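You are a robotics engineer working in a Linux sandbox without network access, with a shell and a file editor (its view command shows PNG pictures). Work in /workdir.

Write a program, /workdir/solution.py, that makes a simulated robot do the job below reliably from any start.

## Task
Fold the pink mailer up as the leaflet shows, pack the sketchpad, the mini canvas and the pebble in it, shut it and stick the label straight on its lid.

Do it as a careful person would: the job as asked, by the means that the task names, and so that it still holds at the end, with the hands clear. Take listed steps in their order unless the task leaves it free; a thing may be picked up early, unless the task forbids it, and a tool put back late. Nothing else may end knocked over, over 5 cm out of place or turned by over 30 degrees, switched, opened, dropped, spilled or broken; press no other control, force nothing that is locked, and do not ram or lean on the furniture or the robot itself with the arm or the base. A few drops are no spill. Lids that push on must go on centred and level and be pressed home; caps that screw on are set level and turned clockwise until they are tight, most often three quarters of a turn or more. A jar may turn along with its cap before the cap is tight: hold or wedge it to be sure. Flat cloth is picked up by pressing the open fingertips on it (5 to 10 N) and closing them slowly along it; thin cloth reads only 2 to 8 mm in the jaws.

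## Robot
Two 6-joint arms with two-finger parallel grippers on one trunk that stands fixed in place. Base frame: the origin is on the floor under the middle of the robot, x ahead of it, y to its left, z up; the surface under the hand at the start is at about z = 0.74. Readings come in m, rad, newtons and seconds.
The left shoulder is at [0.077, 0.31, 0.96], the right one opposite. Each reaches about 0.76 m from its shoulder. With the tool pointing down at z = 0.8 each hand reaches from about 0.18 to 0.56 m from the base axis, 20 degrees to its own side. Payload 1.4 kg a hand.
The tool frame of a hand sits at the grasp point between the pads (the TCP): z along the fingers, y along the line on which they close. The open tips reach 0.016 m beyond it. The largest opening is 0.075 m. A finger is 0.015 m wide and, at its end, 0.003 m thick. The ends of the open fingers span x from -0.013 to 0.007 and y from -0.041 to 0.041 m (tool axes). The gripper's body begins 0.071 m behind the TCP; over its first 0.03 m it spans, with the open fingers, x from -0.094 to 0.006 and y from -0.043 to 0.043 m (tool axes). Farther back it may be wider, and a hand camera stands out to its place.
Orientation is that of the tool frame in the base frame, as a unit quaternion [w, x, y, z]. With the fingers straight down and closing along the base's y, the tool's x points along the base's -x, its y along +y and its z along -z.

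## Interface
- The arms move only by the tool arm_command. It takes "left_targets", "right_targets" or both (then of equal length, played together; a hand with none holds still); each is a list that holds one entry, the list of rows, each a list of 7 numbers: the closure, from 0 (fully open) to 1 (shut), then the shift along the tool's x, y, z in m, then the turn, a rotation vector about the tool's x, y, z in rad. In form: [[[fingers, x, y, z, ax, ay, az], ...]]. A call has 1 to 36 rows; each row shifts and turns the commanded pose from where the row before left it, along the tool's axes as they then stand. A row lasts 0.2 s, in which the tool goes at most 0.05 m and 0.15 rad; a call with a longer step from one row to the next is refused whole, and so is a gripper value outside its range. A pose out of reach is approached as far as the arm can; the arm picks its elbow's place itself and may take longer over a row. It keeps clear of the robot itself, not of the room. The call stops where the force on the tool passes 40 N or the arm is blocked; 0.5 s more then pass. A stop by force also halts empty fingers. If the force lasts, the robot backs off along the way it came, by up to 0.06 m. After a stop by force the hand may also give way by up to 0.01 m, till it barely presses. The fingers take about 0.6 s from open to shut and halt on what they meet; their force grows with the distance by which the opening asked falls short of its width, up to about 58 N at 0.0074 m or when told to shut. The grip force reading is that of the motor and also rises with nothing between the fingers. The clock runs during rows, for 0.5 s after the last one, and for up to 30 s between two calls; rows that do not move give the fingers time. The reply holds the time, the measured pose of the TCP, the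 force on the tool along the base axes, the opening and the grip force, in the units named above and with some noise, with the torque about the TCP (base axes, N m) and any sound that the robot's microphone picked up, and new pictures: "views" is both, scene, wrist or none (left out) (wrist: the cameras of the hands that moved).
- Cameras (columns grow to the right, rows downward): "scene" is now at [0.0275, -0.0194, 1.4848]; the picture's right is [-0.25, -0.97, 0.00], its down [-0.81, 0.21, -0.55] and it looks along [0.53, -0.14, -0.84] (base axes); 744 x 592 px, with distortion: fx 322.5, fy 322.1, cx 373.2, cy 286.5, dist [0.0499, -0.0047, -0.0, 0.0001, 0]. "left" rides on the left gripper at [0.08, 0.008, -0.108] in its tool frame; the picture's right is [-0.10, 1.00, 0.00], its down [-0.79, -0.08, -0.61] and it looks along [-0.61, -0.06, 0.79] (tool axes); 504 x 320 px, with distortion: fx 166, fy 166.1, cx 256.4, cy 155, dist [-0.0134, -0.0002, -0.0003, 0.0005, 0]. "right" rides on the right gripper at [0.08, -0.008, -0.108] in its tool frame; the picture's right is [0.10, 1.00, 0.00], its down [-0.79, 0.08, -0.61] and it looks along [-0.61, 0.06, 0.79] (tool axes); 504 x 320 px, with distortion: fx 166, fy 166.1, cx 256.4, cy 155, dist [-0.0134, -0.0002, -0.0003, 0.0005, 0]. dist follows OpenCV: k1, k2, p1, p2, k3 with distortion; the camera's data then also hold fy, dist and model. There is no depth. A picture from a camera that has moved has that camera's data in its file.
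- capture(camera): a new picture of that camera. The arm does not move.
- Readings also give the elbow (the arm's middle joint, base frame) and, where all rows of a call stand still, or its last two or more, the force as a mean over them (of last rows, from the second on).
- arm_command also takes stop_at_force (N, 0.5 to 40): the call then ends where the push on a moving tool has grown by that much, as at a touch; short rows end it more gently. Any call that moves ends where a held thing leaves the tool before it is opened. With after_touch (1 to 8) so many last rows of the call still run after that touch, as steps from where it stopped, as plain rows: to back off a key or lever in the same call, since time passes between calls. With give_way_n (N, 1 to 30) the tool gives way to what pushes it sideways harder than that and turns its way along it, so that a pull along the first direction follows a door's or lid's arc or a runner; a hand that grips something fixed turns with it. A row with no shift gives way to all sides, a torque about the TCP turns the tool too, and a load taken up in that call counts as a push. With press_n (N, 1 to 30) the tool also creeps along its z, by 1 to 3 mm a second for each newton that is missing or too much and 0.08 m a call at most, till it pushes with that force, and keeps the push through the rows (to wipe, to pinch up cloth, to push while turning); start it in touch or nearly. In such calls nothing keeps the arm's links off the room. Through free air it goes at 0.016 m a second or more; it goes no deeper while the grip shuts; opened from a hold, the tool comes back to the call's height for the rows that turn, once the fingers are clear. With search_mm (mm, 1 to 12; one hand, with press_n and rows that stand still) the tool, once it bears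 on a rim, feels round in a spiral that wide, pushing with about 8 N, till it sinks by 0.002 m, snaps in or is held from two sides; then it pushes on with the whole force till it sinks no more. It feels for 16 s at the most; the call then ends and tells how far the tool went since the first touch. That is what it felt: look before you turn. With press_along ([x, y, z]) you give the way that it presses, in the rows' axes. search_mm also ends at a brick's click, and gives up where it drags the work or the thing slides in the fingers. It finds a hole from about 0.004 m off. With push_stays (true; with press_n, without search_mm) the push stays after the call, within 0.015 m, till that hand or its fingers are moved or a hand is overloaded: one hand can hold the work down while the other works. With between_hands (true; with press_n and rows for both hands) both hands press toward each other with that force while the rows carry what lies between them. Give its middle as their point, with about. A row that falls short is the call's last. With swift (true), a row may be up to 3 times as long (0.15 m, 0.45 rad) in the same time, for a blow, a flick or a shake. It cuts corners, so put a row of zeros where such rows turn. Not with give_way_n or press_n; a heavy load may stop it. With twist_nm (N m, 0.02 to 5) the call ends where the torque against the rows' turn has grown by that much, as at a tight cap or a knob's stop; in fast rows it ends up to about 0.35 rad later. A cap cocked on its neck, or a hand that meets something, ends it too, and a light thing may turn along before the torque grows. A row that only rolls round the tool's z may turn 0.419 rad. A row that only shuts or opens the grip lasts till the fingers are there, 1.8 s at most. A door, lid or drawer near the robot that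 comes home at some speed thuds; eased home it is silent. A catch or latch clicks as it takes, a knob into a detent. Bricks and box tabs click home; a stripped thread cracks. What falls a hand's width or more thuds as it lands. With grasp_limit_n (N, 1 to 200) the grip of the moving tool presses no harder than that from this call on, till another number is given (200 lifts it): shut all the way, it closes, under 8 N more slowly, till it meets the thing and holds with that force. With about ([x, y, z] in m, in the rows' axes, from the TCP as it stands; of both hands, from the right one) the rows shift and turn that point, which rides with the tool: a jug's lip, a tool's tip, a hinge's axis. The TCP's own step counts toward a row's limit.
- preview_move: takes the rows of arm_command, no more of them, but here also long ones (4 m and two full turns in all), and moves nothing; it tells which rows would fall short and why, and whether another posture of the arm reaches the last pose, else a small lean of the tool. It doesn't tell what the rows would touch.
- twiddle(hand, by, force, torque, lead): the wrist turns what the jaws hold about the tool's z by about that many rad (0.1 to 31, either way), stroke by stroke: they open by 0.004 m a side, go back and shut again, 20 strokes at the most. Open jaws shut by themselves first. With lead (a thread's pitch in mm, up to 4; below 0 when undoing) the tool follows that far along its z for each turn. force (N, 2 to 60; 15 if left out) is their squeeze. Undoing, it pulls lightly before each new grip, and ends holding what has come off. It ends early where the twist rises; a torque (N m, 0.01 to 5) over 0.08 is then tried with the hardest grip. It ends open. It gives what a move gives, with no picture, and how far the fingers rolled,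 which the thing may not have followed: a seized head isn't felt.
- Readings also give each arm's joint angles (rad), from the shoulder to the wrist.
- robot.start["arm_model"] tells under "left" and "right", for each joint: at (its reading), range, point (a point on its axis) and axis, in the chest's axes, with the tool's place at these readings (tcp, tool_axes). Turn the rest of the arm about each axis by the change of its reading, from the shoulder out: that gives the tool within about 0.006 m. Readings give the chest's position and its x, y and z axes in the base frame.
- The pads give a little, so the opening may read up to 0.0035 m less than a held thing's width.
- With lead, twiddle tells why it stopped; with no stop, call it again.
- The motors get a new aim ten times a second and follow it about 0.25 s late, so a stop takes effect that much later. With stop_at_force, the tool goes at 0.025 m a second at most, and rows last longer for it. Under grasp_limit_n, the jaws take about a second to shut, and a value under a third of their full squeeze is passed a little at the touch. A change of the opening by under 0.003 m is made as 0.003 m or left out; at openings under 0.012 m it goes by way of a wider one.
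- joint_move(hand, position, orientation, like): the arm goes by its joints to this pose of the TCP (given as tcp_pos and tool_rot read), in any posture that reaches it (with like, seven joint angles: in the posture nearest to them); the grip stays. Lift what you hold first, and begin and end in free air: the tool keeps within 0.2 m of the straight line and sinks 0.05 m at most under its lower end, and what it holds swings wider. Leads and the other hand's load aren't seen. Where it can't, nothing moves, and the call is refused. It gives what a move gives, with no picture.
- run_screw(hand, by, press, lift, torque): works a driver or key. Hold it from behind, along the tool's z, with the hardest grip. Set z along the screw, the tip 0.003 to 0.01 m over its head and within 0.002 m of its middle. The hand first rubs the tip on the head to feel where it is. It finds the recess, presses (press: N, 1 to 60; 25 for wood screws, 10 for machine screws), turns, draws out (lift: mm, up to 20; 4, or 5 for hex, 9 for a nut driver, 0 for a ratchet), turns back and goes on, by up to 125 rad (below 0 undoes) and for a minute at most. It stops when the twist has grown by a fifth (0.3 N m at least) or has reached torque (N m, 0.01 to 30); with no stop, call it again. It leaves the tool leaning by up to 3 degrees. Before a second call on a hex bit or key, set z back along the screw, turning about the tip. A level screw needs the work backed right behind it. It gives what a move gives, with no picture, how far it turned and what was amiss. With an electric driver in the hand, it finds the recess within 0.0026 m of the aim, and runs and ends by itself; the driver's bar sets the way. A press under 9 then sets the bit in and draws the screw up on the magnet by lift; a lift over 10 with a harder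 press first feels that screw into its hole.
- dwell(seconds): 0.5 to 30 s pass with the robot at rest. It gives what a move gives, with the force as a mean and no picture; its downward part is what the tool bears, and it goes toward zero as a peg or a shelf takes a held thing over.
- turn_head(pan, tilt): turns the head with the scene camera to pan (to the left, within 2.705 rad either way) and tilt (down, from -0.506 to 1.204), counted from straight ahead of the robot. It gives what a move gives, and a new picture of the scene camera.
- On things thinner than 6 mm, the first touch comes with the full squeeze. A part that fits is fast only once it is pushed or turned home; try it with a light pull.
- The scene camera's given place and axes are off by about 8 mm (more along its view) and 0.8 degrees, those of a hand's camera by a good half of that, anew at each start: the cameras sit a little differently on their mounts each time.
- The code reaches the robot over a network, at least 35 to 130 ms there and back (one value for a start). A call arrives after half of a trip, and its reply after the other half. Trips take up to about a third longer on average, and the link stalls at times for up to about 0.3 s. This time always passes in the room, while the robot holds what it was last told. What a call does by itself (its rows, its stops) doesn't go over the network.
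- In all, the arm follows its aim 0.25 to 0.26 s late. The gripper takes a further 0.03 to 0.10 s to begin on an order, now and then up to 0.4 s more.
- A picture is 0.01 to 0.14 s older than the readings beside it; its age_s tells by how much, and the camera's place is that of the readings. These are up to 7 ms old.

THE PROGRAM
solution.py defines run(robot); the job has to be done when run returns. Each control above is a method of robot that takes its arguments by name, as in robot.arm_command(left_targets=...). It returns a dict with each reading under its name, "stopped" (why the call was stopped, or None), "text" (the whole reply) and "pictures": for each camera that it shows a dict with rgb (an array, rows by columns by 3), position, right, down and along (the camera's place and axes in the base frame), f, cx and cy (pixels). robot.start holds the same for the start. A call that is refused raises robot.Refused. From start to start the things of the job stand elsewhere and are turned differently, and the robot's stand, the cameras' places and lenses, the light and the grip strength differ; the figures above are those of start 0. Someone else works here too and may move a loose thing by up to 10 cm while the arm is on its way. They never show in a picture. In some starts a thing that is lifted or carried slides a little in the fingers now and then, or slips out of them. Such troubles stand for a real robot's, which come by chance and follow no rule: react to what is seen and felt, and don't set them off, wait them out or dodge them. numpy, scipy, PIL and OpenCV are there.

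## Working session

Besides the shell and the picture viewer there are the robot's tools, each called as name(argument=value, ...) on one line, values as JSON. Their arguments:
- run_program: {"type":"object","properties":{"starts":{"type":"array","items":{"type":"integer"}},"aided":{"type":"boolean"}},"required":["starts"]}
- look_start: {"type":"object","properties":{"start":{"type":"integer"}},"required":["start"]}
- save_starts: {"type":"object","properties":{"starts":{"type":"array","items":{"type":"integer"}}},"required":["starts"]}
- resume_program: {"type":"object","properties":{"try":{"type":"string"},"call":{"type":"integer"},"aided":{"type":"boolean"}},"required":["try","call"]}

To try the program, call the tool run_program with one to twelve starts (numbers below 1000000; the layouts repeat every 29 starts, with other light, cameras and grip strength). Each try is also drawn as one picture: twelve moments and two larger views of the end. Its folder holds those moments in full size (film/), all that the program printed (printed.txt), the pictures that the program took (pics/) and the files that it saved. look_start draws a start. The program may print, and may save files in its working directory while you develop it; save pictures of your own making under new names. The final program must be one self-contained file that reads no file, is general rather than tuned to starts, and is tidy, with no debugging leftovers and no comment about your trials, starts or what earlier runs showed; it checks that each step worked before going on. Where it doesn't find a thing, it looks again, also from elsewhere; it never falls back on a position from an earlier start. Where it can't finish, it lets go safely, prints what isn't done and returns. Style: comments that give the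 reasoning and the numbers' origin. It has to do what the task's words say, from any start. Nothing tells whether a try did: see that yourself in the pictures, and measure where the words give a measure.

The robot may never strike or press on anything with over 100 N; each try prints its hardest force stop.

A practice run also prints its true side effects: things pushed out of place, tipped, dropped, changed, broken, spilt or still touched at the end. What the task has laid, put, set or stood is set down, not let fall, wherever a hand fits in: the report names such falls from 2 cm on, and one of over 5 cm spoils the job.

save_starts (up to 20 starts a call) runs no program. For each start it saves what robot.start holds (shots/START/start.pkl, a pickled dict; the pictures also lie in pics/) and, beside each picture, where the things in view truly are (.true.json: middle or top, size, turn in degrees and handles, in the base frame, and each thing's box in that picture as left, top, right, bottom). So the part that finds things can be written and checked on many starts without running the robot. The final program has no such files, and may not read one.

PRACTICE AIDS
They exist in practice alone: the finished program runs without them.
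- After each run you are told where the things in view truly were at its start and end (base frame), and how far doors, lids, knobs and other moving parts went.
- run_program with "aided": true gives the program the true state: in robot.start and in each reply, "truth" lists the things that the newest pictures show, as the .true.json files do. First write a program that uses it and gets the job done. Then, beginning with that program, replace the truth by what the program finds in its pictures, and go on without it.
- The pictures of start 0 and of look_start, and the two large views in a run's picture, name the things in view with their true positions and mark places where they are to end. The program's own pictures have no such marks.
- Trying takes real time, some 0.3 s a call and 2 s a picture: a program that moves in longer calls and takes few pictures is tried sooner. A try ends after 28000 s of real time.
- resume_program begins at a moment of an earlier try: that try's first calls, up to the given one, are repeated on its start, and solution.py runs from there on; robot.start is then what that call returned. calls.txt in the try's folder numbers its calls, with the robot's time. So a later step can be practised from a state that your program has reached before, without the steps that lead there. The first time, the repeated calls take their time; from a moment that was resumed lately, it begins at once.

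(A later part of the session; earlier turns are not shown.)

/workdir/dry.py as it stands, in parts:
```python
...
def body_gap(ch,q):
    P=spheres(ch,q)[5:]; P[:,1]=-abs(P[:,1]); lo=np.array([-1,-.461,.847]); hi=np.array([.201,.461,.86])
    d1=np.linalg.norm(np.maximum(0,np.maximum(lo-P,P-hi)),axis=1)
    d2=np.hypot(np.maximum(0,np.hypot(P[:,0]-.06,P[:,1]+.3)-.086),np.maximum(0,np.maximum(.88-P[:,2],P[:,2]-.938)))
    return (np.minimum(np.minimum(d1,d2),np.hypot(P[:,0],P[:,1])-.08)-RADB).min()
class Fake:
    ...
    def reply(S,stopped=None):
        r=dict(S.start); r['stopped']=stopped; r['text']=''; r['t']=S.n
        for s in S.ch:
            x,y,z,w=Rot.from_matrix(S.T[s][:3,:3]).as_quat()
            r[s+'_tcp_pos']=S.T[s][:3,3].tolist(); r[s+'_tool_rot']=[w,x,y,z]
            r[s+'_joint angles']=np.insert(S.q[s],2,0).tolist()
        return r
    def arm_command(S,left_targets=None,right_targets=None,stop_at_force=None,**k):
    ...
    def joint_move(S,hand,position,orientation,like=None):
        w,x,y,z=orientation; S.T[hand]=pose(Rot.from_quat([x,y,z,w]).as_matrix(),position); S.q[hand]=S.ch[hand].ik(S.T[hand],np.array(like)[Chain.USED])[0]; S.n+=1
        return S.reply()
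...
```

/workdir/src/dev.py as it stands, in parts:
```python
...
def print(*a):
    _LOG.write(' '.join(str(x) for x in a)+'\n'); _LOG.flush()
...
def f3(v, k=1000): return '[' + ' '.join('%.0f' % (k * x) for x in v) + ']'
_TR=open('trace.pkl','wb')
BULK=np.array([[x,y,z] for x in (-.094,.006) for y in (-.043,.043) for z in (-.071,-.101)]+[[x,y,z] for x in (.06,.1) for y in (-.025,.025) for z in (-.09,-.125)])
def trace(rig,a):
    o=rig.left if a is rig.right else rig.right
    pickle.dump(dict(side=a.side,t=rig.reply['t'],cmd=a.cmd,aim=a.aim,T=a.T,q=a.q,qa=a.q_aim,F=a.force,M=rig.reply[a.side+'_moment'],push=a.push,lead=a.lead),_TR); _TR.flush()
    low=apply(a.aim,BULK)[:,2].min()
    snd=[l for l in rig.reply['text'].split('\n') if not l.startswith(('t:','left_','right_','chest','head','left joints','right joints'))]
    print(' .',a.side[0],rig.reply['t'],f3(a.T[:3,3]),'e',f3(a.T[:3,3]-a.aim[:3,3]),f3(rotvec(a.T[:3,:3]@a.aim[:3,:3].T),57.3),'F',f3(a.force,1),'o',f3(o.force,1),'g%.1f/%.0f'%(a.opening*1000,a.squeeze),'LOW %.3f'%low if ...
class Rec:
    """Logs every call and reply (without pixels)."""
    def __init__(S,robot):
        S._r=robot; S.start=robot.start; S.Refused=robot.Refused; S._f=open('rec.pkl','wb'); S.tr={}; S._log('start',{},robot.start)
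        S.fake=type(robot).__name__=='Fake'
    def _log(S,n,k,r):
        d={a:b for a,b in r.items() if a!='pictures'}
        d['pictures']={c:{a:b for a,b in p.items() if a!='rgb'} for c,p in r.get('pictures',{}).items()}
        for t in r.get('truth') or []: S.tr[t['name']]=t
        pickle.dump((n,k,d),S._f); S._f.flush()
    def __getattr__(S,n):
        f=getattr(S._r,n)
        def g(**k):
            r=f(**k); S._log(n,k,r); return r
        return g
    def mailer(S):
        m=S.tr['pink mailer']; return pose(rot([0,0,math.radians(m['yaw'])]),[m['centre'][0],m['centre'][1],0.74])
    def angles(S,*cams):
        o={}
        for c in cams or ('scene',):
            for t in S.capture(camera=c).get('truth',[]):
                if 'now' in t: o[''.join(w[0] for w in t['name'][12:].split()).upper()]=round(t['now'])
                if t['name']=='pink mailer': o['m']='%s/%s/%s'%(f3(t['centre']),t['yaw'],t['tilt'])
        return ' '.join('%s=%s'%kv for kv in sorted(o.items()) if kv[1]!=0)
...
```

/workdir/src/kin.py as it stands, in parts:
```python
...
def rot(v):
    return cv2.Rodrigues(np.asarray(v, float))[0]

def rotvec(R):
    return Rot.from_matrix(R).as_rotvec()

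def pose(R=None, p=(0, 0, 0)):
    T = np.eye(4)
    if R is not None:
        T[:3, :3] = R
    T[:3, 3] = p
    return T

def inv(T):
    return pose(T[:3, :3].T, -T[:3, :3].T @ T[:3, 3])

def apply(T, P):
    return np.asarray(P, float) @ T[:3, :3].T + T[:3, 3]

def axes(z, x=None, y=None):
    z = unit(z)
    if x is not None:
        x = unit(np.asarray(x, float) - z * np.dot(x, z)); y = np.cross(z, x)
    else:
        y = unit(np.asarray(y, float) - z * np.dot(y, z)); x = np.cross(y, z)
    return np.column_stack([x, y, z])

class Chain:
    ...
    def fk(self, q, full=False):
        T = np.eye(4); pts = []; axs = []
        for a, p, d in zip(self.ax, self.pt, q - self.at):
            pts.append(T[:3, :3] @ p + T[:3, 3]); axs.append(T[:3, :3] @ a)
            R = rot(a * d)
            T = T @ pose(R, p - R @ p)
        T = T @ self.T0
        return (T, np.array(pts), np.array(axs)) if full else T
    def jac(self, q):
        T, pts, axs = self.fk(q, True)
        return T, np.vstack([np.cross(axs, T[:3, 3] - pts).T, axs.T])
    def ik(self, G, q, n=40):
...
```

run_program(starts=[0,5,7], aided=true)

```text
start 0: the program ran to its end; ended at 139 s after 59 calls; force stops 0; side effects: none; picture: runs/026_start0/film.png
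truly, at the start (base frame, m): pink mailer middle [0.41, -0.205, 0.741], turned -80.0 degrees; sketchpad middle [0.33, 0.119, 0.754], turned 3.0 degrees; pink mailer inside top [0.414, -0.205, 0.743], turned -80.0 degrees; mini canvas middle [0.408, 0.166, 0.754], turned -81.0 degrees; pebble middle [0.415, 0.087, 0.755], turned 95.0 degrees; label middle [0.542, 0.138, 0.821], turned -85.0 degrees; pink mailer left front ear middle [0.302, -0.106, 0.741], turned to -0.0 degrees (shut 90.0, open 0.0); pink mailer left outer wall middle [0.389, -0.082, 0.741], turned to -0.0 degrees (shut 90.0, open 0.0); pink mailer front wall middle [0.321, -0.221, 0.741], turned to 0.0 degrees (shut 90.0, open 0.0); pink mailer left wall top middle [0.383, -0.048, 0.741], turned to 0.0 degrees (shut 90.0, open 0.0); pink mailer left inner wall middle [0.377, -0.014, 0.741], turned to 0.0 degrees (shut 90.0, open 0.0); pink mailer left back ear middle [0.478, -0.076, 0.741], turned to 0.0 degrees (shut 90.0, open 0.0); pink mailer back wall middle [0.5, -0.19, 0.741], turned to -0.0 degrees (shut 90.0, open 0.0); pink mailer right front ear middle [0.342, -0.335, 0.741], turned to -0.0 degrees (shut 90.0, open 0.0); pink mailer right outer wall middle [0.432, -0.329, 0.741], turned to -0.0 degrees (shut 90.0, open 0.0); pink mailer left lid wing middle [0.57, -0.071, 0.741], turned to 0.0 degrees (shut 90.0, open 0.0)
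truly, at the end (base frame, m): pink mailer middle [0.411, -0.205, 0.742], turned -79.0 degrees; sketchpad middle [0.33, 0.119, 0.754], turned 3.0 degrees; pink mailer inside top [0.415, -0.204, 0.743], turned -79.0 degrees; mini canvas middle [0.408, 0.166, 0.754], turned -81.0 degrees; pebble middle [0.415, 0.087, 0.755], turned 95.0 degrees; label middle [0.542, 0.138, 0.821], turned -85.0 degrees; pink mailer right front ear middle [0.345, -0.335, 0.742], turned to 2.0 degrees (shut 90.0, open 0.0); pink mailer right outer wall middle [0.434, -0.327, 0.742], turned to 0.0 degrees (shut 90.0, open 0.0); pink mailer right inner wall middle [0.444, -0.377, 0.772], turned to 50.1 degrees (shut 90.0, open 0.0); pink mailer front wall middle [0.322, -0.222, 0.741], turned to 0.0 degrees (shut 90.0, open 0.0); pink mailer right wall top middle [0.441, -0.361, 0.742], turned to 15.2 degrees (shut 90.0, open 0.0); pink mailer right back ear middle [0.52, -0.302, 0.742], turned to 0.1 degrees (shut 90.0, open 0.0); pink mailer back wall middle [0.5, -0.188, 0.742], turned to -0.0 degrees (shut 90.0, open 0.0); pink mailer left front ear middle [0.301, -0.107, 0.742], turned to 0.1 degrees (shut 90.0, open 0.0); pink mailer left outer wall middle [0.387, -0.082, 0.742], turned to -0.0 degrees (shut 90.0, open 0.0); pink mailer right lid wing middle [0.607, -0.274, 0.742], turned to 0.1 degrees (shut 90.0, open 0.0)
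truly, parts that move: pink mailer left front ear turns from 90 (shut) to 0 (open) degrees: -0 at the start, -0 to 0.2 on the way, 0.1 at the end; pink mailer left outer wall turns from 90 (shut) to 0 (open) degrees: -0 at the start, -0 to 0.2 on the way, -0 at the end; pink mailer front wall turns from 90 (shut) to 0 (open) degrees: 0 at the start, 0 to 0.1 on the way, 0 at the end; pink mailer left wall top turns from 90 (shut) to 0 (open) degrees: 0 at the start, 0 to 0 on the way, 0 at the end; pink mailer left inner wall turns from 90 (shut) to 0 (open) degrees: 0 at the start, 0 to 0 on the way, 0 at the end; pink mailer left back ear turns from 90 (shut) to 0 (open) degrees: 0 at the start, 0 to 0 on the way, 0 at the end; pink mailer back wall turns from 90 (shut) to 0 (open) degrees: -0 at the start, -0.1 to -0 on the way, -0 at the end; pink mailer right front ear turns from 90 (shut) to 0 (open) degrees: -0 at the start, -0.1 to 2.9 on the way, 2 at the end

start 5: the program ran to its end; ended at 139 s after 59 calls; force stops 0; side effects: none; picture: runs/026_start5/film.png
truly, at the start (base frame, m): pink mailer middle [0.395, -0.132, 0.741], turned -70.0 degrees; sketchpad middle [0.414, 0.235, 0.754], turned -14.0 degrees; pink mailer inside top [0.399, -0.13, 0.743], turned -70.0 degrees; mini canvas middle [0.503, 0.257, 0.754], turned -98.0 degrees; pebble middle [0.486, 0.179, 0.755], turned 78.0 degrees; label middle [0.622, 0.191, 0.821], turned -102.0 degrees; pink mailer left front ear middle [0.272, -0.053, 0.741], turned to -0.0 degrees (shut 90.0, open 0.0); pink mailer left outer wall middle [0.352, -0.014, 0.741], turned to -0.0 degrees (shut 90.0, open 0.0); pink mailer left wall top middle [0.341, 0.018, 0.741], turned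 to 0.0 degrees (shut 90.0, open 0.0); pink mailer left inner wall middle [0.329, 0.051, 0.741], turned to 0.0 degrees (shut 90.0, open 0.0); pink mailer front wall middle [0.311, -0.163, 0.741], turned to 0.0 degrees (shut 90.0, open 0.0); pink mailer left back ear middle [0.439, 0.008, 0.741], turned to 0.0 degrees (shut 90.0, open 0.0); small grey board middle [0.553, 0.205, 0.743], turned -102.0 degrees; pink mailer back wall middle [0.481, -0.101, 0.741], turned to -0.0 degrees (shut 90.0, open 0.0); pink mailer right front ear middle [0.352, -0.271, 0.741], turned to -0.0 degrees (shut 90.0, open 0.0); pink mailer left lid wing middle [0.528, 0.029, 0.741], turned to 0.0 degrees (shut 90.0, open 0.0)
truly, at the end (base frame, m): pink mailer middle [0.401, -0.152, 0.742], turned -69.0 degrees; sketchpad middle [0.414, 0.235, 0.754], turned -14.0 degrees; pink mailer inside top [0.405, -0.151, 0.743], turned -69.0 degrees; mini canvas middle [0.503, 0.257, 0.754], turned -98.0 degrees; pebble middle [0.486, 0.179, 0.755], turned 78.0 degrees; label middle [0.622, 0.191, 0.821], turned -102.0 degrees; pink mailer right front ear middle [0.361, -0.293, 0.742], turned to 1.5 degrees (shut 90.0, open 0.0); pink mailer front wall middle [0.317, -0.185, 0.742], turned to 0.0 degrees (shut 90.0, open 0.0); pink mailer right outer wall middle [0.447, -0.269, 0.742], turned to 0.0 degrees (shut 90.0, open 0.0); pink mailer right wall top middle [0.46, -0.301, 0.742], turned to 0.2 degrees (shut 90.0, open 0.0); pink mailer right inner wall middle [0.472, -0.333, 0.742], turned to 0.1 degrees (shut 90.0, open 0.0); pink mailer right back ear middle [0.527, -0.228, 0.742], turned to 0.1 degrees (shut 90.0, open 0.0); pink mailer back wall middle [0.486, -0.119, 0.742], turned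 to -0.0 degrees (shut 90.0, open 0.0); pink mailer left front ear middle [0.276, -0.076, 0.742], turned to 0.1 degrees (shut 90.0, open 0.0); pink mailer left outer wall middle [0.356, -0.036, 0.742], turned to 0.0 degrees (shut 90.0, open 0.0); pink mailer left inner wall middle [0.331, 0.029, 0.742], turned to -0.0 degrees (shut 90.0, open 0.0)
truly, parts that move: pink mailer left front ear turns from 90 (shut) to 0 (open) degrees: -0 at the start, -0 to 0.1 on the way, 0.1 at the end; pink mailer left outer wall turns from 90 (shut) to 0 (open) degrees: -0 at the start, -0 to -0 on the way, 0 at the end; pink mailer left wall top turns from 90 (shut) to 0 (open) degrees: 0 at the start, 0 to 0 on the way, -0 at the end; pink mailer left inner wall turns from 90 (shut) to 0 (open) degrees: 0 at the start, 0 to 0 on the way, -0 at the end; pink mailer front wall turns from 90 (shut) to 0 (open) degrees: 0 at the start, 0 to 0.1 on the way, 0 at the end; pink mailer left back ear turns from 90 (shut) to 0 (open) degrees: 0 at the start, 0 to 0 on the way, 0 at the end; pink mailer back wall turns from 90 (shut) to 0 (open) degrees: -0 at the start, -0.1 to -0 on the way, -0 at the end; pink mailer right front ear turns from 90 (shut) to 0 (open) degrees: -0 at the start, -0 to 1.9 on the way, 1.5 at the end

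start 7: the program ran to its end; ended at 138 s after 59 calls; force stops 0; side effects: none; picture: runs/026_start7/film.png
truly, at the start (base frame, m): pink mailer middle [0.429, -0.146, 0.741], turned -77.0 degrees; sketchpad middle [0.447, 0.382, 0.754], turned -40.0 degrees; pink mailer inside top [0.433, -0.145, 0.743], turned -77.0 degrees; mini canvas middle [0.537, 0.363, 0.754], turned -124.0 degrees; pebble middle [0.487, 0.3, 0.755], turned 52.0 degrees; label middle [0.614, 0.251, 0.821], turned -128.0 degrees; pink mailer left front ear middle [0.316, -0.053, 0.741], turned to -0.0 degrees (shut 90.0, open 0.0); pink mailer left wall top middle [0.394, 0.01, 0.741], turned to 0.0 degrees (shut 90.0, open 0.0); pink mailer left inner wall middle [0.386, 0.043, 0.741], turned to 0.0 degrees (shut 90.0, open 0.0); pink mailer left outer wall middle [0.401, -0.024, 0.741], turned to -0.0 degrees (shut 90.0, open 0.0); pink mailer front wall middle [0.341, -0.166, 0.741], turned to 0.0 degrees (shut 90.0, open 0.0); pink mailer left back ear middle [0.49, -0.013, 0.741], turned to 0.0 degrees (shut 90.0, open 0.0); pink mailer back wall middle [0.518, -0.126, 0.741], turned to -0.0 degrees (shut 90.0, open 0.0); pink mailer right front ear middle [0.368, -0.279, 0.741], turned to -0.0 degrees (shut 90.0, open 0.0); pink mailer left lid wing middle [0.581, -0.003, 0.741], turned to 0.0 degrees (shut 90.0, open 0.0); pink mailer right outer wall middle [0.457, -0.268, 0.741], turned to -0.0 degrees (shut 90.0, open 0.0)
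truly, at the end (base frame, m): pink mailer middle [0.427, -0.138, 0.742], turned -77.0 degrees; sketchpad middle [0.447, 0.382, 0.754], turned -40.0 degrees; pink mailer inside top [0.431, -0.137, 0.743], turned -77.0 degrees; mini canvas middle [0.537, 0.363, 0.754], turned -124.0 degrees; pebble middle [0.487, 0.3, 0.755], turned 52.0 degrees; label middle [0.614, 0.251, 0.821], turned -128.0 degrees; pink mailer right front ear middle [0.363, -0.254, 0.767], turned to 73.0 degrees (shut 90.0, open 0.0); pink mailer right inner wall middle [0.468, -0.308, 0.772], turned to 52.1 degrees (shut 90.0, open 0.0); pink mailer right outer wall middle [0.456, -0.26, 0.742], turned to 0.0 degrees (shut 90.0, open 0.0); pink mailer right wall top middle [0.464, -0.294, 0.742], turned to 15.1 degrees (shut 90.0, open 0.0); pink mailer front wall middle [0.34, -0.159, 0.742], turned to -0.0 degrees (shut 90.0, open 0.0); pink mailer right back ear middle [0.541, -0.231, 0.742], turned to 0.1 degrees (shut 90.0, open 0.0); pink mailer back wall middle [0.515, -0.117, 0.742], turned to 0.0 degrees (shut 90.0, open 0.0); pink mailer left front ear middle [0.314, -0.046, 0.742], turned to 0.4 degrees (shut 90.0, open 0.0); pink mailer left outer wall middle [0.398, -0.017, 0.742], turned to 0.4 degrees (shut 90.0, open 0.0); pink mailer right lid wing middle [0.627, -0.199, 0.742], turned to 0.1 degrees (shut 90.0, open 0.0)
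truly, parts that move: pink mailer left front ear turns from 90 (shut) to 0 (open) degrees: -0 at the start, -0 to 0.4 on the way, 0.4 at the end; pink mailer left wall top turns from 90 (shut) to 0 (open) degrees: 0 at the start, 0 to 0.1 on the way, 0.1 at the end; pink mailer left inner wall turns from 90 (shut) to 0 (open) degrees: 0 at the start, 0 to 0 on the way, 0 at the end; pink mailer left outer wall turns from 90 (shut) to 0 (open) degrees: -0 at the start, -0 to 0.5 on the way, 0.4 at the end; pink mailer front wall turns from 90 (shut) to 0 (open) degrees: 0 at the start, 0 to 0.6 on the way, -0 at the end; pink mailer left back ear turns from 90 (shut) to 0 (open) degrees: 0 at the start, 0 to 0 on the way, 0 at the end; pink mailer back wall turns from 90 (shut) to 0 (open) degrees: -0 at the start, -0.1 to -0 on the way, 0 at the end; pink mailer right front ear turns from 90 (shut) to 0 (open) degrees: -0 at the start, -0 to 123.6 on the way, 73 at the end
```

```bash
cd /workdir; for r in runs/02[678]*; do echo $r; sed 's/ o \[[^]]*\]//' $r/log.txt | cut -c1-110 | grep -v '^ \.'; done
```

```text
runs/026_start0
lift RIW=54 RWT=3 m=[411 -202 742]/-80.0/0
grip RIW=56 RWT=4 m=[411 -201 742]/-80.0/0
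over RIW=96 RWT=43 m=[411 -201 742]/-80.0/0 [0 5 -17]
REST RIW=56 RWT=15 m=[411 -201 742]/-80.0/0
lift RFE=2 RIW=54 RWT=15 m=[412 -200 742]/-81.0/0
grip RIW=50 RWT=15 m=[412 -195 742]/-81.0/0
over RIW=50 RWT=15 m=[412 -196 742]/-81.0/0 [-9 -6 2]
[-10 -7 0]
REST RFE=2 RIW=50 RWT=15 m=[411 -205 742]/-79.0/0
real 302.01640272140503
runs/026_start5
lift RWT=1 m=[396 -130 742]/-70.0/0
grip RWT=1 m=[398 -132 742]/-71.0/0
over RWT=1 m=[399 -134 742]/-71.0/0 [-13 1 1]
REST m=[400 -142 742]/-70.0/0
lift RFE=1 m=[400 -142 742]/-70.0/0
grip RFE=2 m=[402 -145 742]/-70.0/0
over RFE=2 m=[402 -145 742]/-70.0/0 [-13 3 1]
[-9 4 2]
REST RFE=2 m=[401 -152 742]/-69.0/0
real 261.9084801673889
runs/026_start7
lift RIW=53 RWT=4 m=[430 -146 742]/-77.0/0
grip RIW=53 m=[427 -145 742]/-76.0/0
over RIW=96 RWT=41 m=[428 -144 742]/-77.0/0 [4 -14 -7]
REST RIW=53 RWT=15 m=[428 -144 742]/-77.0/0
lift RFE=4 RIW=53 RWT=15 m=[429 -144 742]/-77.0/0
grip RFE=30 RIW=53 ROW=1 RWT=15 m=[428 -140 742]/-77.0/0
over FW=1 RFE=120 RIW=52 RWT=15 m=[428 -140 742]/-77.0/0 [197 -7 19]
[44 52 -20]
REST RFE=73 RIW=52 RWT=15 m=[427 -138 742]/-77.0/0
real 294.36927580833435
```

```bash
cd /workdir; f(){ sed 's/ o \[[^]]*\]//' $1/log.txt | cut -c1-100 | sed -n "$2p"; }; f runs/026_start5 1,12; echo; f runs/026_start7 1,18;  echo; grep -n "REST" runs/026_start0/log.txt | head -1; f runs/026_start0 28,38; echo;  f runs/026_start7 26,50
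```

```text
 . r 1.3 [462 -323 840] e [1 -1 4] [-0 -1 -1] F [-1 1 1] g74.9/0  
 . r 2.6 [458 -315 772] e [-1 0 -1] [0 -0 0] F [0 0 1] g74.9/0  
 . r 3.9 [458 -316 757] e [-0 -0 0] [0 -0 0] F [-1 1 2] g74.9/0  
 . r 4.9 [458 -316 754] e [-0 -0 -2] [-0 -0 0] F [-1 1 15] g74.9/0  
 . r 6.3 [458 -313 755] e [1 -1 -3] [-0 -0 0] F [-0 0 18] g68.6/11  
 . r 9.4 [445 -284 772] e [-2 1 -11] [2 1 -0] F [0 -2 14] g58.9/0  
lift RWT=1 m=[396 -130 742]/-70.0/0
 . r 12.1 [460 -319 757] e [1 -4 -2] [-1 -1 1] F [-0 0 18] g74.5/0  
 . r 13.5 [457 -310 756] e [1 -0 -3] [-0 -1 0] F [-1 0 19] g58.9/0  
 . r 16.6 [444 -282 768] e [-2 1 -11] [2 1 -1] F [0 -2 13] g48.4/0  
 . r 19.2 [460 -320 757] e [2 -5 -2] [-1 -1 1] F [-1 -0 19] g74.9/0  
 . r 22.2 [452 -292 756] e [5 -10 -3] [-2 -2 0] F [2 -2 18] g26.5/0  

 . r 1.4 [472 -344 840] e [1 -2 4] [-0 -1 -0] F [-1 0 0] g75.0/0  
 . r 2.6 [469 -336 773] e [-1 0 -0] [0 -0 0] F [0 1 0] g75.0/0  
 . r 3.8 [469 -336 759] e [-1 0 3] [0 -0 0] F [-0 1 3] g75.0/0  
 . r 4.6 [468 -336 756] e [-1 0 0] [-1 0 0] F [-2 2 17] g74.7/0  
 . r 6.0 [469 -336 755] e [-0 -3 -2] [-2 -0 0] F [1 0 18] g63.3/4  
 . r 9.0 [465 -306 776] e [3 -2 -4] [0 0 0] F [1 -4 14] g57.2/8  
lift RIW=53 RWT=4 m=[430 -146 742]/-77.0/0
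 . r 11.7 [472 -343 757] e [2 -8 -2] [-2 -0 0] F [-0 -2 19] g74.9/0  
 . r 13.1 [469 -334 757] e [1 -5 -2] [-1 -0 -0] F [1 -1 19] g58.3/11  
 . r 16.7 [465 -305 777] e [3 -3 -1] [-0 -1 -0] F [2 -3 15] g53.2/8  
 . r 19.3 [472 -342 757] e [2 -7 -2] [-2 -1 0] F [-1 -1 19] g74.9/0  
 . r 22.2 [469 -328 759] e [7 -26 -0] [-4 -2 -1] F [0 -5 18] g55.9/11  
 . r 23.0 [469 -332 757] e [2 -7 -2] [-2 -0 -1] F [0 -1 19] g55.9/11  
 . r 26.1 [465 -302 775] e [3 -1 -3] [0 -1 -1] F [-0 -2 16] g54.7/6  
 . r 28.8 [472 -340 757] e [2 -6 -2] [-2 -0 0] F [-1 -0 20] g74.7/0  
 . r 31.2 [467 -319 758] e [5 -18 -1] [-3 -2 -1] F [2 -4 19] g41.0/0  
 . r 32.0 [466 -319 757] e [1 -1 -2] [-1 0 -0] F [1 2 18] g29.6/1  
 . r 35.1 [463 -294 766] e [2 2 -6] [2 -1 -1] F [0 -0 16] g31.4/0  

29:REST RIW=56 RWT=15 m=[411 -201 742]/-80.0/0
 . r 54.8 [440 -381 833] e [1 1 -0] [0 -0 -0] F [2 -1 0] g50.1/0  
REST RIW=56 RWT=15 m=[411 -201 742]/-80.0/0
 . r 56.0 [347 -342 834] e [1 0 -2] [1 0 0] F [2 -1 -0] g50.1/0  
 . r 57.2 [343 -332 774] e [-2 0 0] [-0 0 0] F [-0 1 1] g75.0/0  
 . r 58.4 [343 -333 758] e [-2 -0 2] [0 0 0] F [0 -0 5] g75.0/0  
 . r 59.2 [343 -333 756] e [-2 -0 -0] [-0 0 0] F [-1 3 17] g74.7/0  
 . r 60.6 [343 -331 756] e [-1 -3 -2] [-1 -0 0] F [-0 0 15] g60.6/7  
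 . r 63.7 [336 -297 772] e [-3 1 -8] [1 0 -1] F [-0 -1 13] g51.6/0  
lift RFE=2 RIW=54 RWT=15 m=[412 -200 742]/-81.0/0
 . r 66.4 [346 -339 758] e [1 -7 -1] [-2 0 1] F [-1 -0 16] g74.7/0  
 . r 67.8 [344 -330 758] e [1 -5 -1] [-2 -0 0] F [0 -1 17] g56.4/7  

over RIW=96 RWT=41 m=[428 -144 742]/-77.0/0 [4 -14 -7]
 . r 52.9 [463 -308 758] e [-0 2 -1] [0 0 -0] F [-2 -0 4] g12.2/0  
 . r 54.4 [469 -320 834] e [3 1 0] [1 -0 -0] F [-0 0 -0] g50.2/0  
REST RIW=53 RWT=15 m=[428 -144 742]/-77.0/0
 . r 55.7 [371 -288 833] e [0 -0 -3] [1 0 0] F [0 0 -0] g50.2/0  
 . r 56.9 [367 -279 772] e [-2 -1 -1] [-0 0 0] F [0 0 1] g75.0/0  
 . r 58.1 [367 -280 758] e [-2 -1 2] [0 0 0] F [-1 -0 5] g74.9/0  
 . r 58.9 [367 -280 757] e [-1 -1 0] [-1 -0 -0] F [0 3 19] g74.7/0  
 . r 60.3 [367 -278 756] e [-1 -4 -2] [-2 -0 0] F [1 1 19] g63.6/5  
 . r 63.3 [363 -247 775] e [1 -1 -5] [0 -1 -0] F [0 -2 14] g54.3/0  
lift RFE=4 RIW=53 RWT=15 m=[429 -144 742]/-77.0/0
 . r 66.0 [370 -285 758] e [1 -7 -1] [-2 -0 0] F [1 -1 18] g74.9/0  
 . r 67.4 [367 -276 757] e [0 -5 -2] [-1 -0 -0] F [1 -0 20] g57.8/11  
 . r 70.5 [364 -248 774] e [3 -3 -4] [-0 -1 0] F [1 -4 14] g50.5/7  
 . r 73.1 [371 -287 758] e [3 -9 -1] [-3 -1 0] F [1 -0 18] g74.5/0  
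 . r 75.5 [368 -272 760] e [7 -28 0] [-6 -2 0] F [2 -8 20] g52.4/14  
 . r 76.4 [368 -276 758] e [2 -9 -1] [-3 -1 0] F [-1 -2 18] g52.4/13  
 . r 79.4 [365 -247 774] e [4 -4 -2] [-1 -0 1] F [0 -3 14] g51.1/6  
 . r 82.1 [372 -288 758] e [3 -10 -1] [-2 -1 0] F [1 -1 18] g74.9/0  
 . r 84.6 [368 -271 759] e [8 -27 0] [-5 -2 0] F [2 -8 18] g52.6/12  
 . r 85.4 [369 -276 758] e [3 -9 -1] [-3 -1 0] F [-0 -2 16] g52.6/12  
 . r 88.9 [365 -247 775] e [5 -4 -1] [-1 -1 0] F [3 -2 13] g49.0/11  
 . r 91.5 [372 -285 758] e [4 -8 -1] [-2 -1 0] F [0 -1 18] g74.9/0  
 . r 94.4 [369 -269 760] e [8 -25 0] [-5 -2 0] F [2 -7 17] g50.9/8  
 . r 95.2 [370 -274 758] e [4 -8 -1] [-2 -1 -0] F [1 -2 17] g50.9/8  
```

```bash
cd /workdir
cat > src/motion.py <<'E'

class Unreachable(Exception):
    pass

STIFF = np.array([80., 80., 80., 10., 10., 10.])
DEAD = np.array([.004, .011, .009, .005, .007, .006])
OPEN = 0.075

def read_pose(r, side):
    w, x, y, z = r[side + '_tool_rot']
    return pose(Rot.from_quat([x, y, z, w]).as_matrix(), r[side + '_tcp_pos'])

def between(A, B, u):
    return pose(A[:3, :3] @ rot(u * rotvec(A[:3, :3].T @ B[:3, :3])), A[:3, 3] + u * (B[:3, 3] - A[:3, 3]))

def steps(A, B, shift, turn):
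    return max(1, math.ceil(np.linalg.norm(B[:3, 3] - A[:3, 3]) / shift - 1e-6),
               math.ceil(np.linalg.norm(rotvec(A[:3, :3].T @ B[:3, :3])) / turn - 1e-6))

class Way:
    """A waypoint: the pose of one point of the hand, the jaws' opening and the force wanted there."""
    def __init__(self, tip, at, grip, push=(0, 0, 0), speed=0.2, turn=0.65, wait=0):
        self.tip, self.at, self.grip = tip, np.asarray(at, float), grip
        self.push, self.speed, self.turn, self.wait = np.asarray(push, float), speed, turn, wait

    @property
    def tcp(self):
        return self.tip @ pose(p=-self.at)

def way(F, tip, cam, lean=(0, 0), finger=None, gap=OPEN, grip=None, push=(0, 0, 0), **pace):
    lx, ly = np.radians(lean)
    R = rot([0, lx, 0]) @ rot([-ly, 0, 0]) @ axes([0, 0, -1], x=cam)
    side = 0 if finger is None else np.sign(R[:, 1] @ finger)
    return Way(F @ pose(R, tip), [-.003, side * gap / 2, .016], gap if grip is None else grip,
               F[:3, :3] @ np.asarray(push, float), **pace)

class Arm:
    def __init__(self, side, start):
        self.side = side
        self.chain = Chain(start['arm_model'][side], pose(np.array(start['chest axes']).T, start['chest position']))
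        self.read(start)
        self.rebase(self.T, self.q, self.opening)

    def read(self, r):
        self.T = read_pose(r, self.side)
        self.q = np.array(r[self.side + '_joint angles'])[Chain.USED]
        self.force = np.array(r[self.side + '_force'])
        self.opening = r[self.side + '_opening']
        self.squeeze = r[self.side + '_finger_force']

    def rebase(self, T, q, grip):
        self.cmd, self.q_aim, self.lead = T.copy(), q.copy(), np.zeros(6)
        self.aim = Way(T @ pose(p=[-.003, 0, .016]), [-.003, 0, .016], grip)

    def solve(self, T, q):
        q, miss = self.chain.ik(T, q)
        if miss > 5e-4:
            raise Unreachable('%s hand: %s' % (self.side, np.round(T[:3, 3], 3)))
        return q

    def plan(self, ways):
        """-> list of (opening, commanded pose), and the state at the end."""
        out, q, lead, last, A, grip = [], self.q_aim, self.lead, self.cmd, self.aim, self.aim.grip
        for B in ways:
            start = A.tcp @ pose(p=B.at) if A.at[1] * B.at[1] <= 0 else A.tip
            at0 = B.at if A.at[1] * B.at[1] <= 0 else A.at
            n = max(steps(start, B.tip, B.speed * .2, B.turn * .2), math.ceil(abs(B.grip - A.grip) / .03),
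                    math.ceil(np.linalg.norm(B.push - A.push) / 8))
            for u in np.arange(1, n + 1) / n:
                T = between(start, B.tip, u) @ pose(p=-(at0 + u * (B.at - at0)))
                q1 = self.solve(T, q)
                lead = np.clip(lead + 3 * (q1 - q), -DEAD, DEAD)
                q = q1
                T0, J = self.chain.jac(q)
                lever = np.cross(J[3:].T, T0[:3, :3] @ (A.at + u * (B.at - A.at))) + J[:3].T
                give = lever @ (A.push + u * (B.push - A.push)) / STIFF
                qc = np.clip(q + lead + give, self.chain.lim[:, 0] + .01, self.chain.lim[:, 1] - .01)
                C = self.chain.fk(qc) @ inv(T0) @ T
                g = A.grip + u * (B.grip - A.grip)
                if u == 1 or min(abs(g - grip), abs(g - B.grip)) >= .004:
                    grip = g
                m = steps(last, C, .048, .145)
                out += [(grip, between(last, C, (k + 1) / m)) for k in range(m)]
                last = C
            out += [out[-1]] * B.wait
            A = B
        return out, (A, q, lead)

class Rig:
    def __init__(self, robot):
        self.robot = robot
        self.reply = robot.start
        self.left, self.right = Arm('left', robot.start), Arm('right', robot.start)
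        self.arms = (self.left, self.right)

    def note(self, r):
        self.reply = r
        for a in self.arms:
            a.read(r)
        return r

    def play(self, plans, squeeze=None):
        n = max(len(p[0]) for p in plans.values())
        for i in range(0, n, 36):
            kw = {'grasp_limit_n': squeeze} if squeeze else {}
            for a, (seq, _) in plans.items():
                rows = []
                for k in range(i, min(n, i + 36)):
                    g, C = seq[min(k, len(seq) - 1)]
                    D = inv(a.cmd) @ C
                    rows.append([float(np.clip(1 - g / OPEN, 0, 1))] + D[:3, 3].tolist() + rotvec(D[:3, :3]).tolist())
                    a.cmd = C
                kw[a.side + '_targets'] = [rows]
            r = self.note(self.robot.arm_command(**kw))
            if r['stopped'] or 'out of reach' in r['text']:
                for a in plans:
                    a.rebase(a.T, a.q, plans[a][1][0].grip); trace(self, a)
                if 'left the tool' in (r['stopped'] or ''):
                    print('SLIP'); return r
                raise Unreachable(r['stopped'] or r['text'][r['text'].index('out of reach'):][:160])
        for a, (_, state) in plans.items():
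            a.aim, a.q_aim, a.lead = state
            trace(self, a)
        return r

    def move(self, arm, *ways, squeeze=None):
        return self.play({arm: arm.plan(ways)}, squeeze)

    def jump(self, arm, W):
        T = W.tcp
        x, y, z, w = Rot.from_matrix(T[:3, :3]).as_quat()
        q = arm.solve(T, arm.q)
        self.note(self.robot.joint_move(hand=arm.side, position=T[:3, 3].tolist(), orientation=[w, x, y, z],
                                        like=np.insert(q, 2, 0).tolist()))
        arm.rebase(T, q, arm.aim.grip)
        trace(self, arm)
E
python3 - <<'E'
s=open('src/dev.py').read()
a=s.index('def trace'); b=s.index('class Rec')
s=s[:a]+'''def trace(rig,a):
    o=rig.left if a is rig.right else rig.right; aim=a.aim.tcp
    pickle.dump(dict(side=a.side,t=rig.reply['t'],cmd=a.cmd,aim=aim,T=a.T,q=a.q,qa=a.q_aim,F=a.force,M=rig.reply[a.side+'_moment'],push=a.aim.push,lead=a.lead),_TR); _TR.flush()
    low=apply(aim,BULK)[:,2].min(); tip=apply(a.T,a.aim.at); M=rig.robot.mailer() if 'pink mailer' in rig.robot.tr else np.eye(4); R=M[:3,:3].T
    snd=[l for l in rig.reply['text'].split('\\n') if not l.startswith(('t:','left_','right_','chest','head','left joints','right joints'))]
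    print(' .%d'%rig.robot.n,a.side[0],f3(apply(inv(M),tip)),'e',f3(R@(tip-a.aim.tip[:3,3])),f3(R@rotvec(a.T[:3,:3]@aim[:3,:3].T),57.3),'F',f3(R@a.force,1),'g%.1f/%.0f'%(a.opening*1000,a.squeeze),'LOW %.3f'%low if low<.748 else '',' '.join(snd)[:150])
'''+s[b:]
s=s.replace("S.tr={}; S._log","S.tr={}; S.n=0; S._log").replace("r=f(**k); S._log","r=f(**k); S.n+=1; S._log")
open('src/dev.py','w').write(s)
E
cat > src/fold.py <<'E'

FRONT = (0, -1, 0)
DOWNWARD = lambda f: (0, 0, -f)

def polar(r, a):
    return np.array([r * math.cos(math.radians(a)), r * math.sin(math.radians(a))])

def straddler(M, s, x, y):
    """Waypoints for a hand astride the crease at (s*x, y): the inner fingertip u beyond it, leaning inwards by a."""
    def W(u, a, gap, z=0, press=0, share=1, **k):
        w = way(M, [s * (x + u), y, .003 + .003 * math.sin(math.radians(max(a, 0))) + z], FRONT, (-s * a, 0), (-s, 0, 0), gap, push=DOWNWARD(press), **k)
        shift = np.array([0, (share - 1) * w.at[1], 0])
        w.tip, w.at = w.tip @ pose(p=shift), w.at + shift
        return w
    return W

def first_stroke(G, A, W, L, lean=58):
    b = -(OPEN - L) / 2 - .001
    G.move(A, W(b, -4, OPEN, .015), W(b, -4, OPEN, speed=.04), W(b, -4, OPEN, press=16, share=.01))
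    G.move(A, W(-.004, -4, L + .004, grip=L - .001, press=18, share=.4, speed=.03, wait=2), squeeze=200)
    G.move(A, W(-.003, -3, L + .002, grip=0, press=20, wait=2), squeeze=10)
    o = A.opening
    G.move(A, W(-.003, 8, o, grip=0, press=20, turn=.25), W(-.003, lean, o - .004, grip=0, press=15, turn=.5))
    return unhand(G, A, W, lean)

def unhand(G, A, W, lean):
    held = A.opening
    G.move(A, W(-.004, lean - 5, OPEN, press=10), W(-.004, 15, OPEN, press=4), W(-.009, 0, OPEN, .008))
    return held

def ratchet(G, A, W, L, robot, lean=58):
    first_stroke(G, A, W, L, lean); print('stroke', robot.angles(A.side))
    for k in range(4):
        G.move(A, W(-.009, 0, OPEN, speed=.04), W(-.009, 0, OPEN, press=20),
               W(-.009, 0, .056 if k == 0 else .008, grip=0, press=20, speed=.03, wait=3), squeeze=9)
        o = A.opening
        if o < .02:
            return True
        G.move(A, W(-.008, 0, o, grip=0, press=20), W(-.006, lean, o - .006, grip=0, press=16, turn=.55))
        unhand(G, A, W, lean)
    return False

def overbend(G, A, W, a, robot):
    G.move(A, W(-.003, 0, .003, grip=0, press=12), W(-.003, a, .003, grip=0, press=16, turn=.5, wait=1), squeeze=200)
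    G.move(A, W(-.003, a / 2, .012, press=8), W(-.004, -5, .014, press=3), W(-.012, -5, .05, .006), W(-.012, -5, .05, .075))
E
cat > exp.py <<'E'
def run(robot):
    robot=Rec(robot); G=Rig(robot); L,A=G.arms
    for s,y in ((1,-.088),(1,.088),(-1,.088),(-1,-.088)):
        W=straddler(robot.mailer(),s,.09,y); G.jump(A,W(0,0,OPEN,.08))
        ok=ratchet(G,A,W,.0557,robot); overbend(G,A,W,44,robot); print('EAR',ok,robot.angles('right'))
    for s in (1,-1):
        W=straddler(robot.mailer(),s,.1631,0); G.jump(A,W(0,0,OPEN,.08))
        first_stroke(G,A,W,.062,45); G.move(A,W(-.009,0,OPEN,.1)); print('INNER',robot.angles('right'))
    print('real',time.time()-_T0, G.reply['t'])
E
cat > mk.sh <<'E'
#!/bin/bash
# build solution.py from the given parts; default: the development build
cd /workdir; if [ $# = 0 ]; then set -- src/kin.py src/motion.py src/dev.py src/fold.py exp.py; fi
cat "$@" > solution.py; python3 -m py_compile solution.py && echo built
E
cat > d.sh <<'E'
#!/bin/bash
cd /workdir; for s in "$@"; do echo "dry $s"; python3 dry.py $s 2>&1 | grep -E "FAIL|tight|BODY|ARMS|Error|Unreach|line" | cut -c1-150| head -${N:-6}; grep LOW log.txt | cut -c1-120 | head -3; done
E
chmod +x d.sh; ./mk.sh; ./d.sh 0 5 7
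```

```text
built
dry 0
dry 5
  File "/workdir/dry.py", line 60, in <module>
  File "<string>", line 293, in run
  File "<string>", line 200, in jump
  File "<string>", line 126, in solve
Unreachable: right hand: [0.431 0.017 0.839]
dry 7
  File "/workdir/dry.py", line 60, in <module>
  File "<string>", line 293, in run
  File "<string>", line 200, in jump
  File "<string>", line 126, in solve
Unreachable: right hand: [ 0.541 -0.251  0.839]
```

```bash
cd /workdir; python3 - <<'E'
s=open('src/fold.py').read()
s=s.replace("def straddler(M, s, x, y):","def straddler(M, s, x, y, pitch=0):")
s=s.replace(".003 + .003 * math.sin(math.radians(max(a, 0))) + z], FRONT, (-s * a, 0)",".003 + .003 * sin(max(a, 0)) + .008 * abs(sin(pitch)) * cos(a) + z], FRONT, (-s * a, pitch)")
s=s.replace("def polar(r, a):\n    return np.array([r * math.cos(math.radians(a)), r * math.sin(math.radians(a))])","""def sin(a): return math.sin(math.radians(a))
def cos(a): return math.cos(math.radians(a))
def polar(r, a):
    return np.array([r * cos(a), r * sin(a)])

def choose_straddle(G, M, s, x, y):
    for pitch in (0, -5, 5, -10, 10, -15, -20, -25, -30):
        for A in (G.right, G.left) if s > 0 else (G.left, G.right):
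            W = straddler(M, s, x, y, pitch)
            if A.reaches([W(0, 0, OPEN, .075), W(0, -5, OPEN), W(0, 30, .06), W(0, 62, .06)]):
                print('straddle', A.side, pitch)
                return A, W
    raise Unreachable('flap')""")
open('src/fold.py','w').write(s)
s=open('src/motion.py').read()
s=s.replace("    def plan(self, ways):","""    def posture(self, T):
        \"\"\"Joint angles for T with the elbow up and the wrist unflipped.\"\"\"
        d = T[:3, 3] - self.chain.pt[0]
        az = math.atan2(d[1], d[0])
        seed = np.array([az, 1.2, 1.2, 0, 1.57, 0])
        return self.solve(T, self.chain.seed(T))

    def reaches(self, ways, margin=.06):
        try:
            q = self.posture(ways[0].tcp)
            for w in ways:
                q = self.solve(w.tcp, q)
                if min((q - self.chain.lim[:, 0]).min(), (self.chain.lim[:, 1] - q).min()) < margin or self.body_gap(q) < .012:
                    return False
        except Unreachable:
            return False
        return True

    def plan(self, ways):""")
open('src/motion.py','w').write(s)
E
python3 - <<'E'
from dry import *
F=Fake(0)
for s in F.ch:
    c=F.ch[s]; print(s,np.round(c.at,2)); print(np.round(c.lim,2).tolist()); print(np.round(c.pt,3).tolist()); print(np.round(c.ax,2).tolist()); print(np.round(c.T0,3))
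E
```

```text
left [-0.55  0.09  1.8   1.25  1.58 -0.54]
[[-2.58, 3.02], [-1.54, 2.06], [0.03, 3.05], [-1.54, 1.54], [0.03, 3.11], [-2.06, 2.06]]
[[0.06, 0.3, 0.919], [0.077, 0.311, 0.96], [0.098, 0.323, 1.223], [0.313, 0.454, 1.202], [0.347, 0.475, 1.128], [0.313, 0.455, 1.092]]
[[0.0, 0.0, -1.0], [-0.52, 0.85, 0.0], [-0.52, 0.85, 0.0], [-0.52, 0.85, 0.0], [0.85, 0.52, 0.0], [0.0, -0.01, 1.0]]
[[-1.    -0.003 -0.004  0.268]
 [-0.003  1.     0.009  0.456]
 [ 0.004  0.009 -1.     0.962]
 [ 0.     0.     0.     1.   ]]
right [0.54 0.27 1.58 1.28 1.58 0.54]
[[-2.58, 3.02], [-1.54, 2.06], [0.03, 3.05], [-1.54, 1.54], [0.03, 3.11], [-2.06, 2.06]]
[[0.06, -0.3, 0.919], [0.077, -0.29, 0.96], [0.138, -0.253, 1.214], [0.353, -0.123, 1.204], [0.387, -0.102, 1.13], [0.354, -0.123, 1.094]]
[[0.0, 0.0, 1.0], [-0.52, 0.86, 0.0], [-0.52, 0.86, 0.0], [-0.52, 0.86, 0.0], [-0.86, -0.52, -0.0], [0.01, -0.0, -1.0]]
[[-1.    -0.004  0.007  0.311]
 [-0.004  1.    -0.002 -0.123]
 [-0.006 -0.002 -1.     0.963]
 [ 0.     0.     0.     1.   ]]
```

```bash
cd /workdir; python3 - <<'E'
s=open('src/motion.py').read()
a=s.index("        d = T[:3, 3] - self.chain.pt[0]"); b=s.index("    def reaches")
s=s[:a]+'''        q = self.chain.at
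        for u in (.33, .67):
            q, _ = self.chain.ik(between(self.chain.T0, T, u), q, 6)
        return self.solve(T, q)

    def balls(self, q):
        """Centres of the balls (radii BALLS) that stand for forearm, wrist, gripper and camera."""
        T, p, _ = self.chain.fk(q, True)
        return np.vstack([p[2], (2 * p[2] + p[3]) / 3, (p[2] + 2 * p[3]) / 3, p[3], p[4], apply(T, HAND)])

    def body_gap(self, q):
        P = self.balls(q)[3:]
        P[:, 1] = -abs(P[:, 1])
        shelf = np.linalg.norm(np.maximum(0, np.maximum([-1, -.461, .847] - P, P - [.201, .461, .86])), axis=1)
        return (shelf - [.063, .047, .044, .047, .009, -.002, .018, -.01]).min()

'''+s[b:]
s=s.replace("OPEN = 0.075\n","""OPEN = 0.075
HAND = np.array([[-.044, 0, -.166], [-.044, 0, -.125], [-.044, 0, -.085], [.08, 0, -.108], [-.022, 0, -.04], [-.003, 0, 0]])
BALLS = np.array([.06, .05, .04, .063, .047, .044, .047, .05, .022, .03, .006])
""")
s=s.replace("q = arm.solve(T, arm.q)\n","q = arm.posture(T)\n")
open('src/motion.py','w').write(s)
E
cat > exp.py <<'E'
def park(G,A):
    s=1 if A is G.left else -1
    G.jump(A,way(np.eye(4),[.3,s*.45,.93],(-1,0,0)))
def run(robot):
    robot=Rec(robot); G=Rig(robot); last=G.right
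    for s,x,y in ((1,.09,-.088),(1,.09,.088),(1,.1631,0),(-1,.09,.088),(-1,.09,-.088),(-1,.1631,0)):
        A,W=choose_straddle(G,robot.mailer(),s,x,y)
        if A is not last: park(G,last); last=A
        G.jump(A,W(0,0,OPEN,.075))
        if y: ok=ratchet(G,A,W,.0557,robot); overbend(G,A,W,44,robot); print('EAR',ok,robot.angles(A.side))
        else: first_stroke(G,A,W,.062,45); G.move(A,W(-.009,0,OPEN,.075)); print('INNER',robot.angles(A.side))
    print('real',time.time()-_T0, G.reply['t'])
E
./mk.sh; ./d.sh 0 5 7 13; grep straddle log.txt
```

```text
built
dry 0
dry 5
69 r tcp [ 0.27  -0.057  0.724] q [0.82 0.81 1.81 0.63 1.62 0.48] wrist [ 0.32 -0.02  0.96]  BODY 0.002
70 r tcp [ 0.273 -0.055  0.723] q [0.81 0.81 1.81 0.61 1.61 0.47] wrist [ 0.32 -0.02  0.96]  BODY 0.013
71 r tcp [ 0.274 -0.046  0.726] q [0.8  0.79 1.83 0.57 1.55 0.45] wrist [ 0.33 -0.02  0.96]  BODY 0.011
72 r tcp [ 0.287 -0.098  0.736] q [ 0.34  0.84  1.98  0.46  0.75 -0.21] wrist [ 0.39 -0.18  0.92]  BODY 0.009
74 r tcp [ 0.278 -0.059  0.729] q [0.76 0.76 1.87 0.55 1.54 0.41] wrist [ 0.33 -0.04  0.97]  BODY 0.003
75 r tcp [ 0.289 -0.103  0.732] q [ 0.33  0.85  1.97  0.46  0.77 -0.23] wrist [ 0.39 -0.19  0.92]  BODY 0.010
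dry 7
dry 13
69 r tcp [ 0.274 -0.173  0.735] q [0.53 0.59 2.19 0.43 1.63 0.23] wrist [ 0.33 -0.14  0.97]  BODY 0.002
70 r tcp [ 0.276 -0.172  0.735] q [0.52 0.58 2.2  0.42 1.61 0.22] wrist [ 0.33 -0.15  0.97]  BODY 0.003
71 r tcp [ 0.278 -0.163  0.737] q [0.51 0.57 2.2  0.4  1.55 0.2 ] wrist [ 0.33 -0.15  0.98]  BODY 0.006
72 r tcp [ 0.302 -0.219  0.734] q [-0.04  0.88  1.92  0.78  0.82 -0.75] wrist [ 0.42 -0.31  0.92]  BODY 0.008
74 r tcp [ 0.28  -0.177  0.737] q [0.46 0.56 2.22 0.39 1.53 0.14] wrist [ 0.33 -0.17  0.97]  BODY 0.005
75 r tcp [ 0.305 -0.224  0.73 ] q [-0.05  0.9   1.91  0.78  0.84 -0.77] wrist [ 0.42 -0.32  0.91]  BODY 0.009
straddle right 0
straddle right 0
straddle right 0
straddle right 0
straddle right 5
straddle right 0
```

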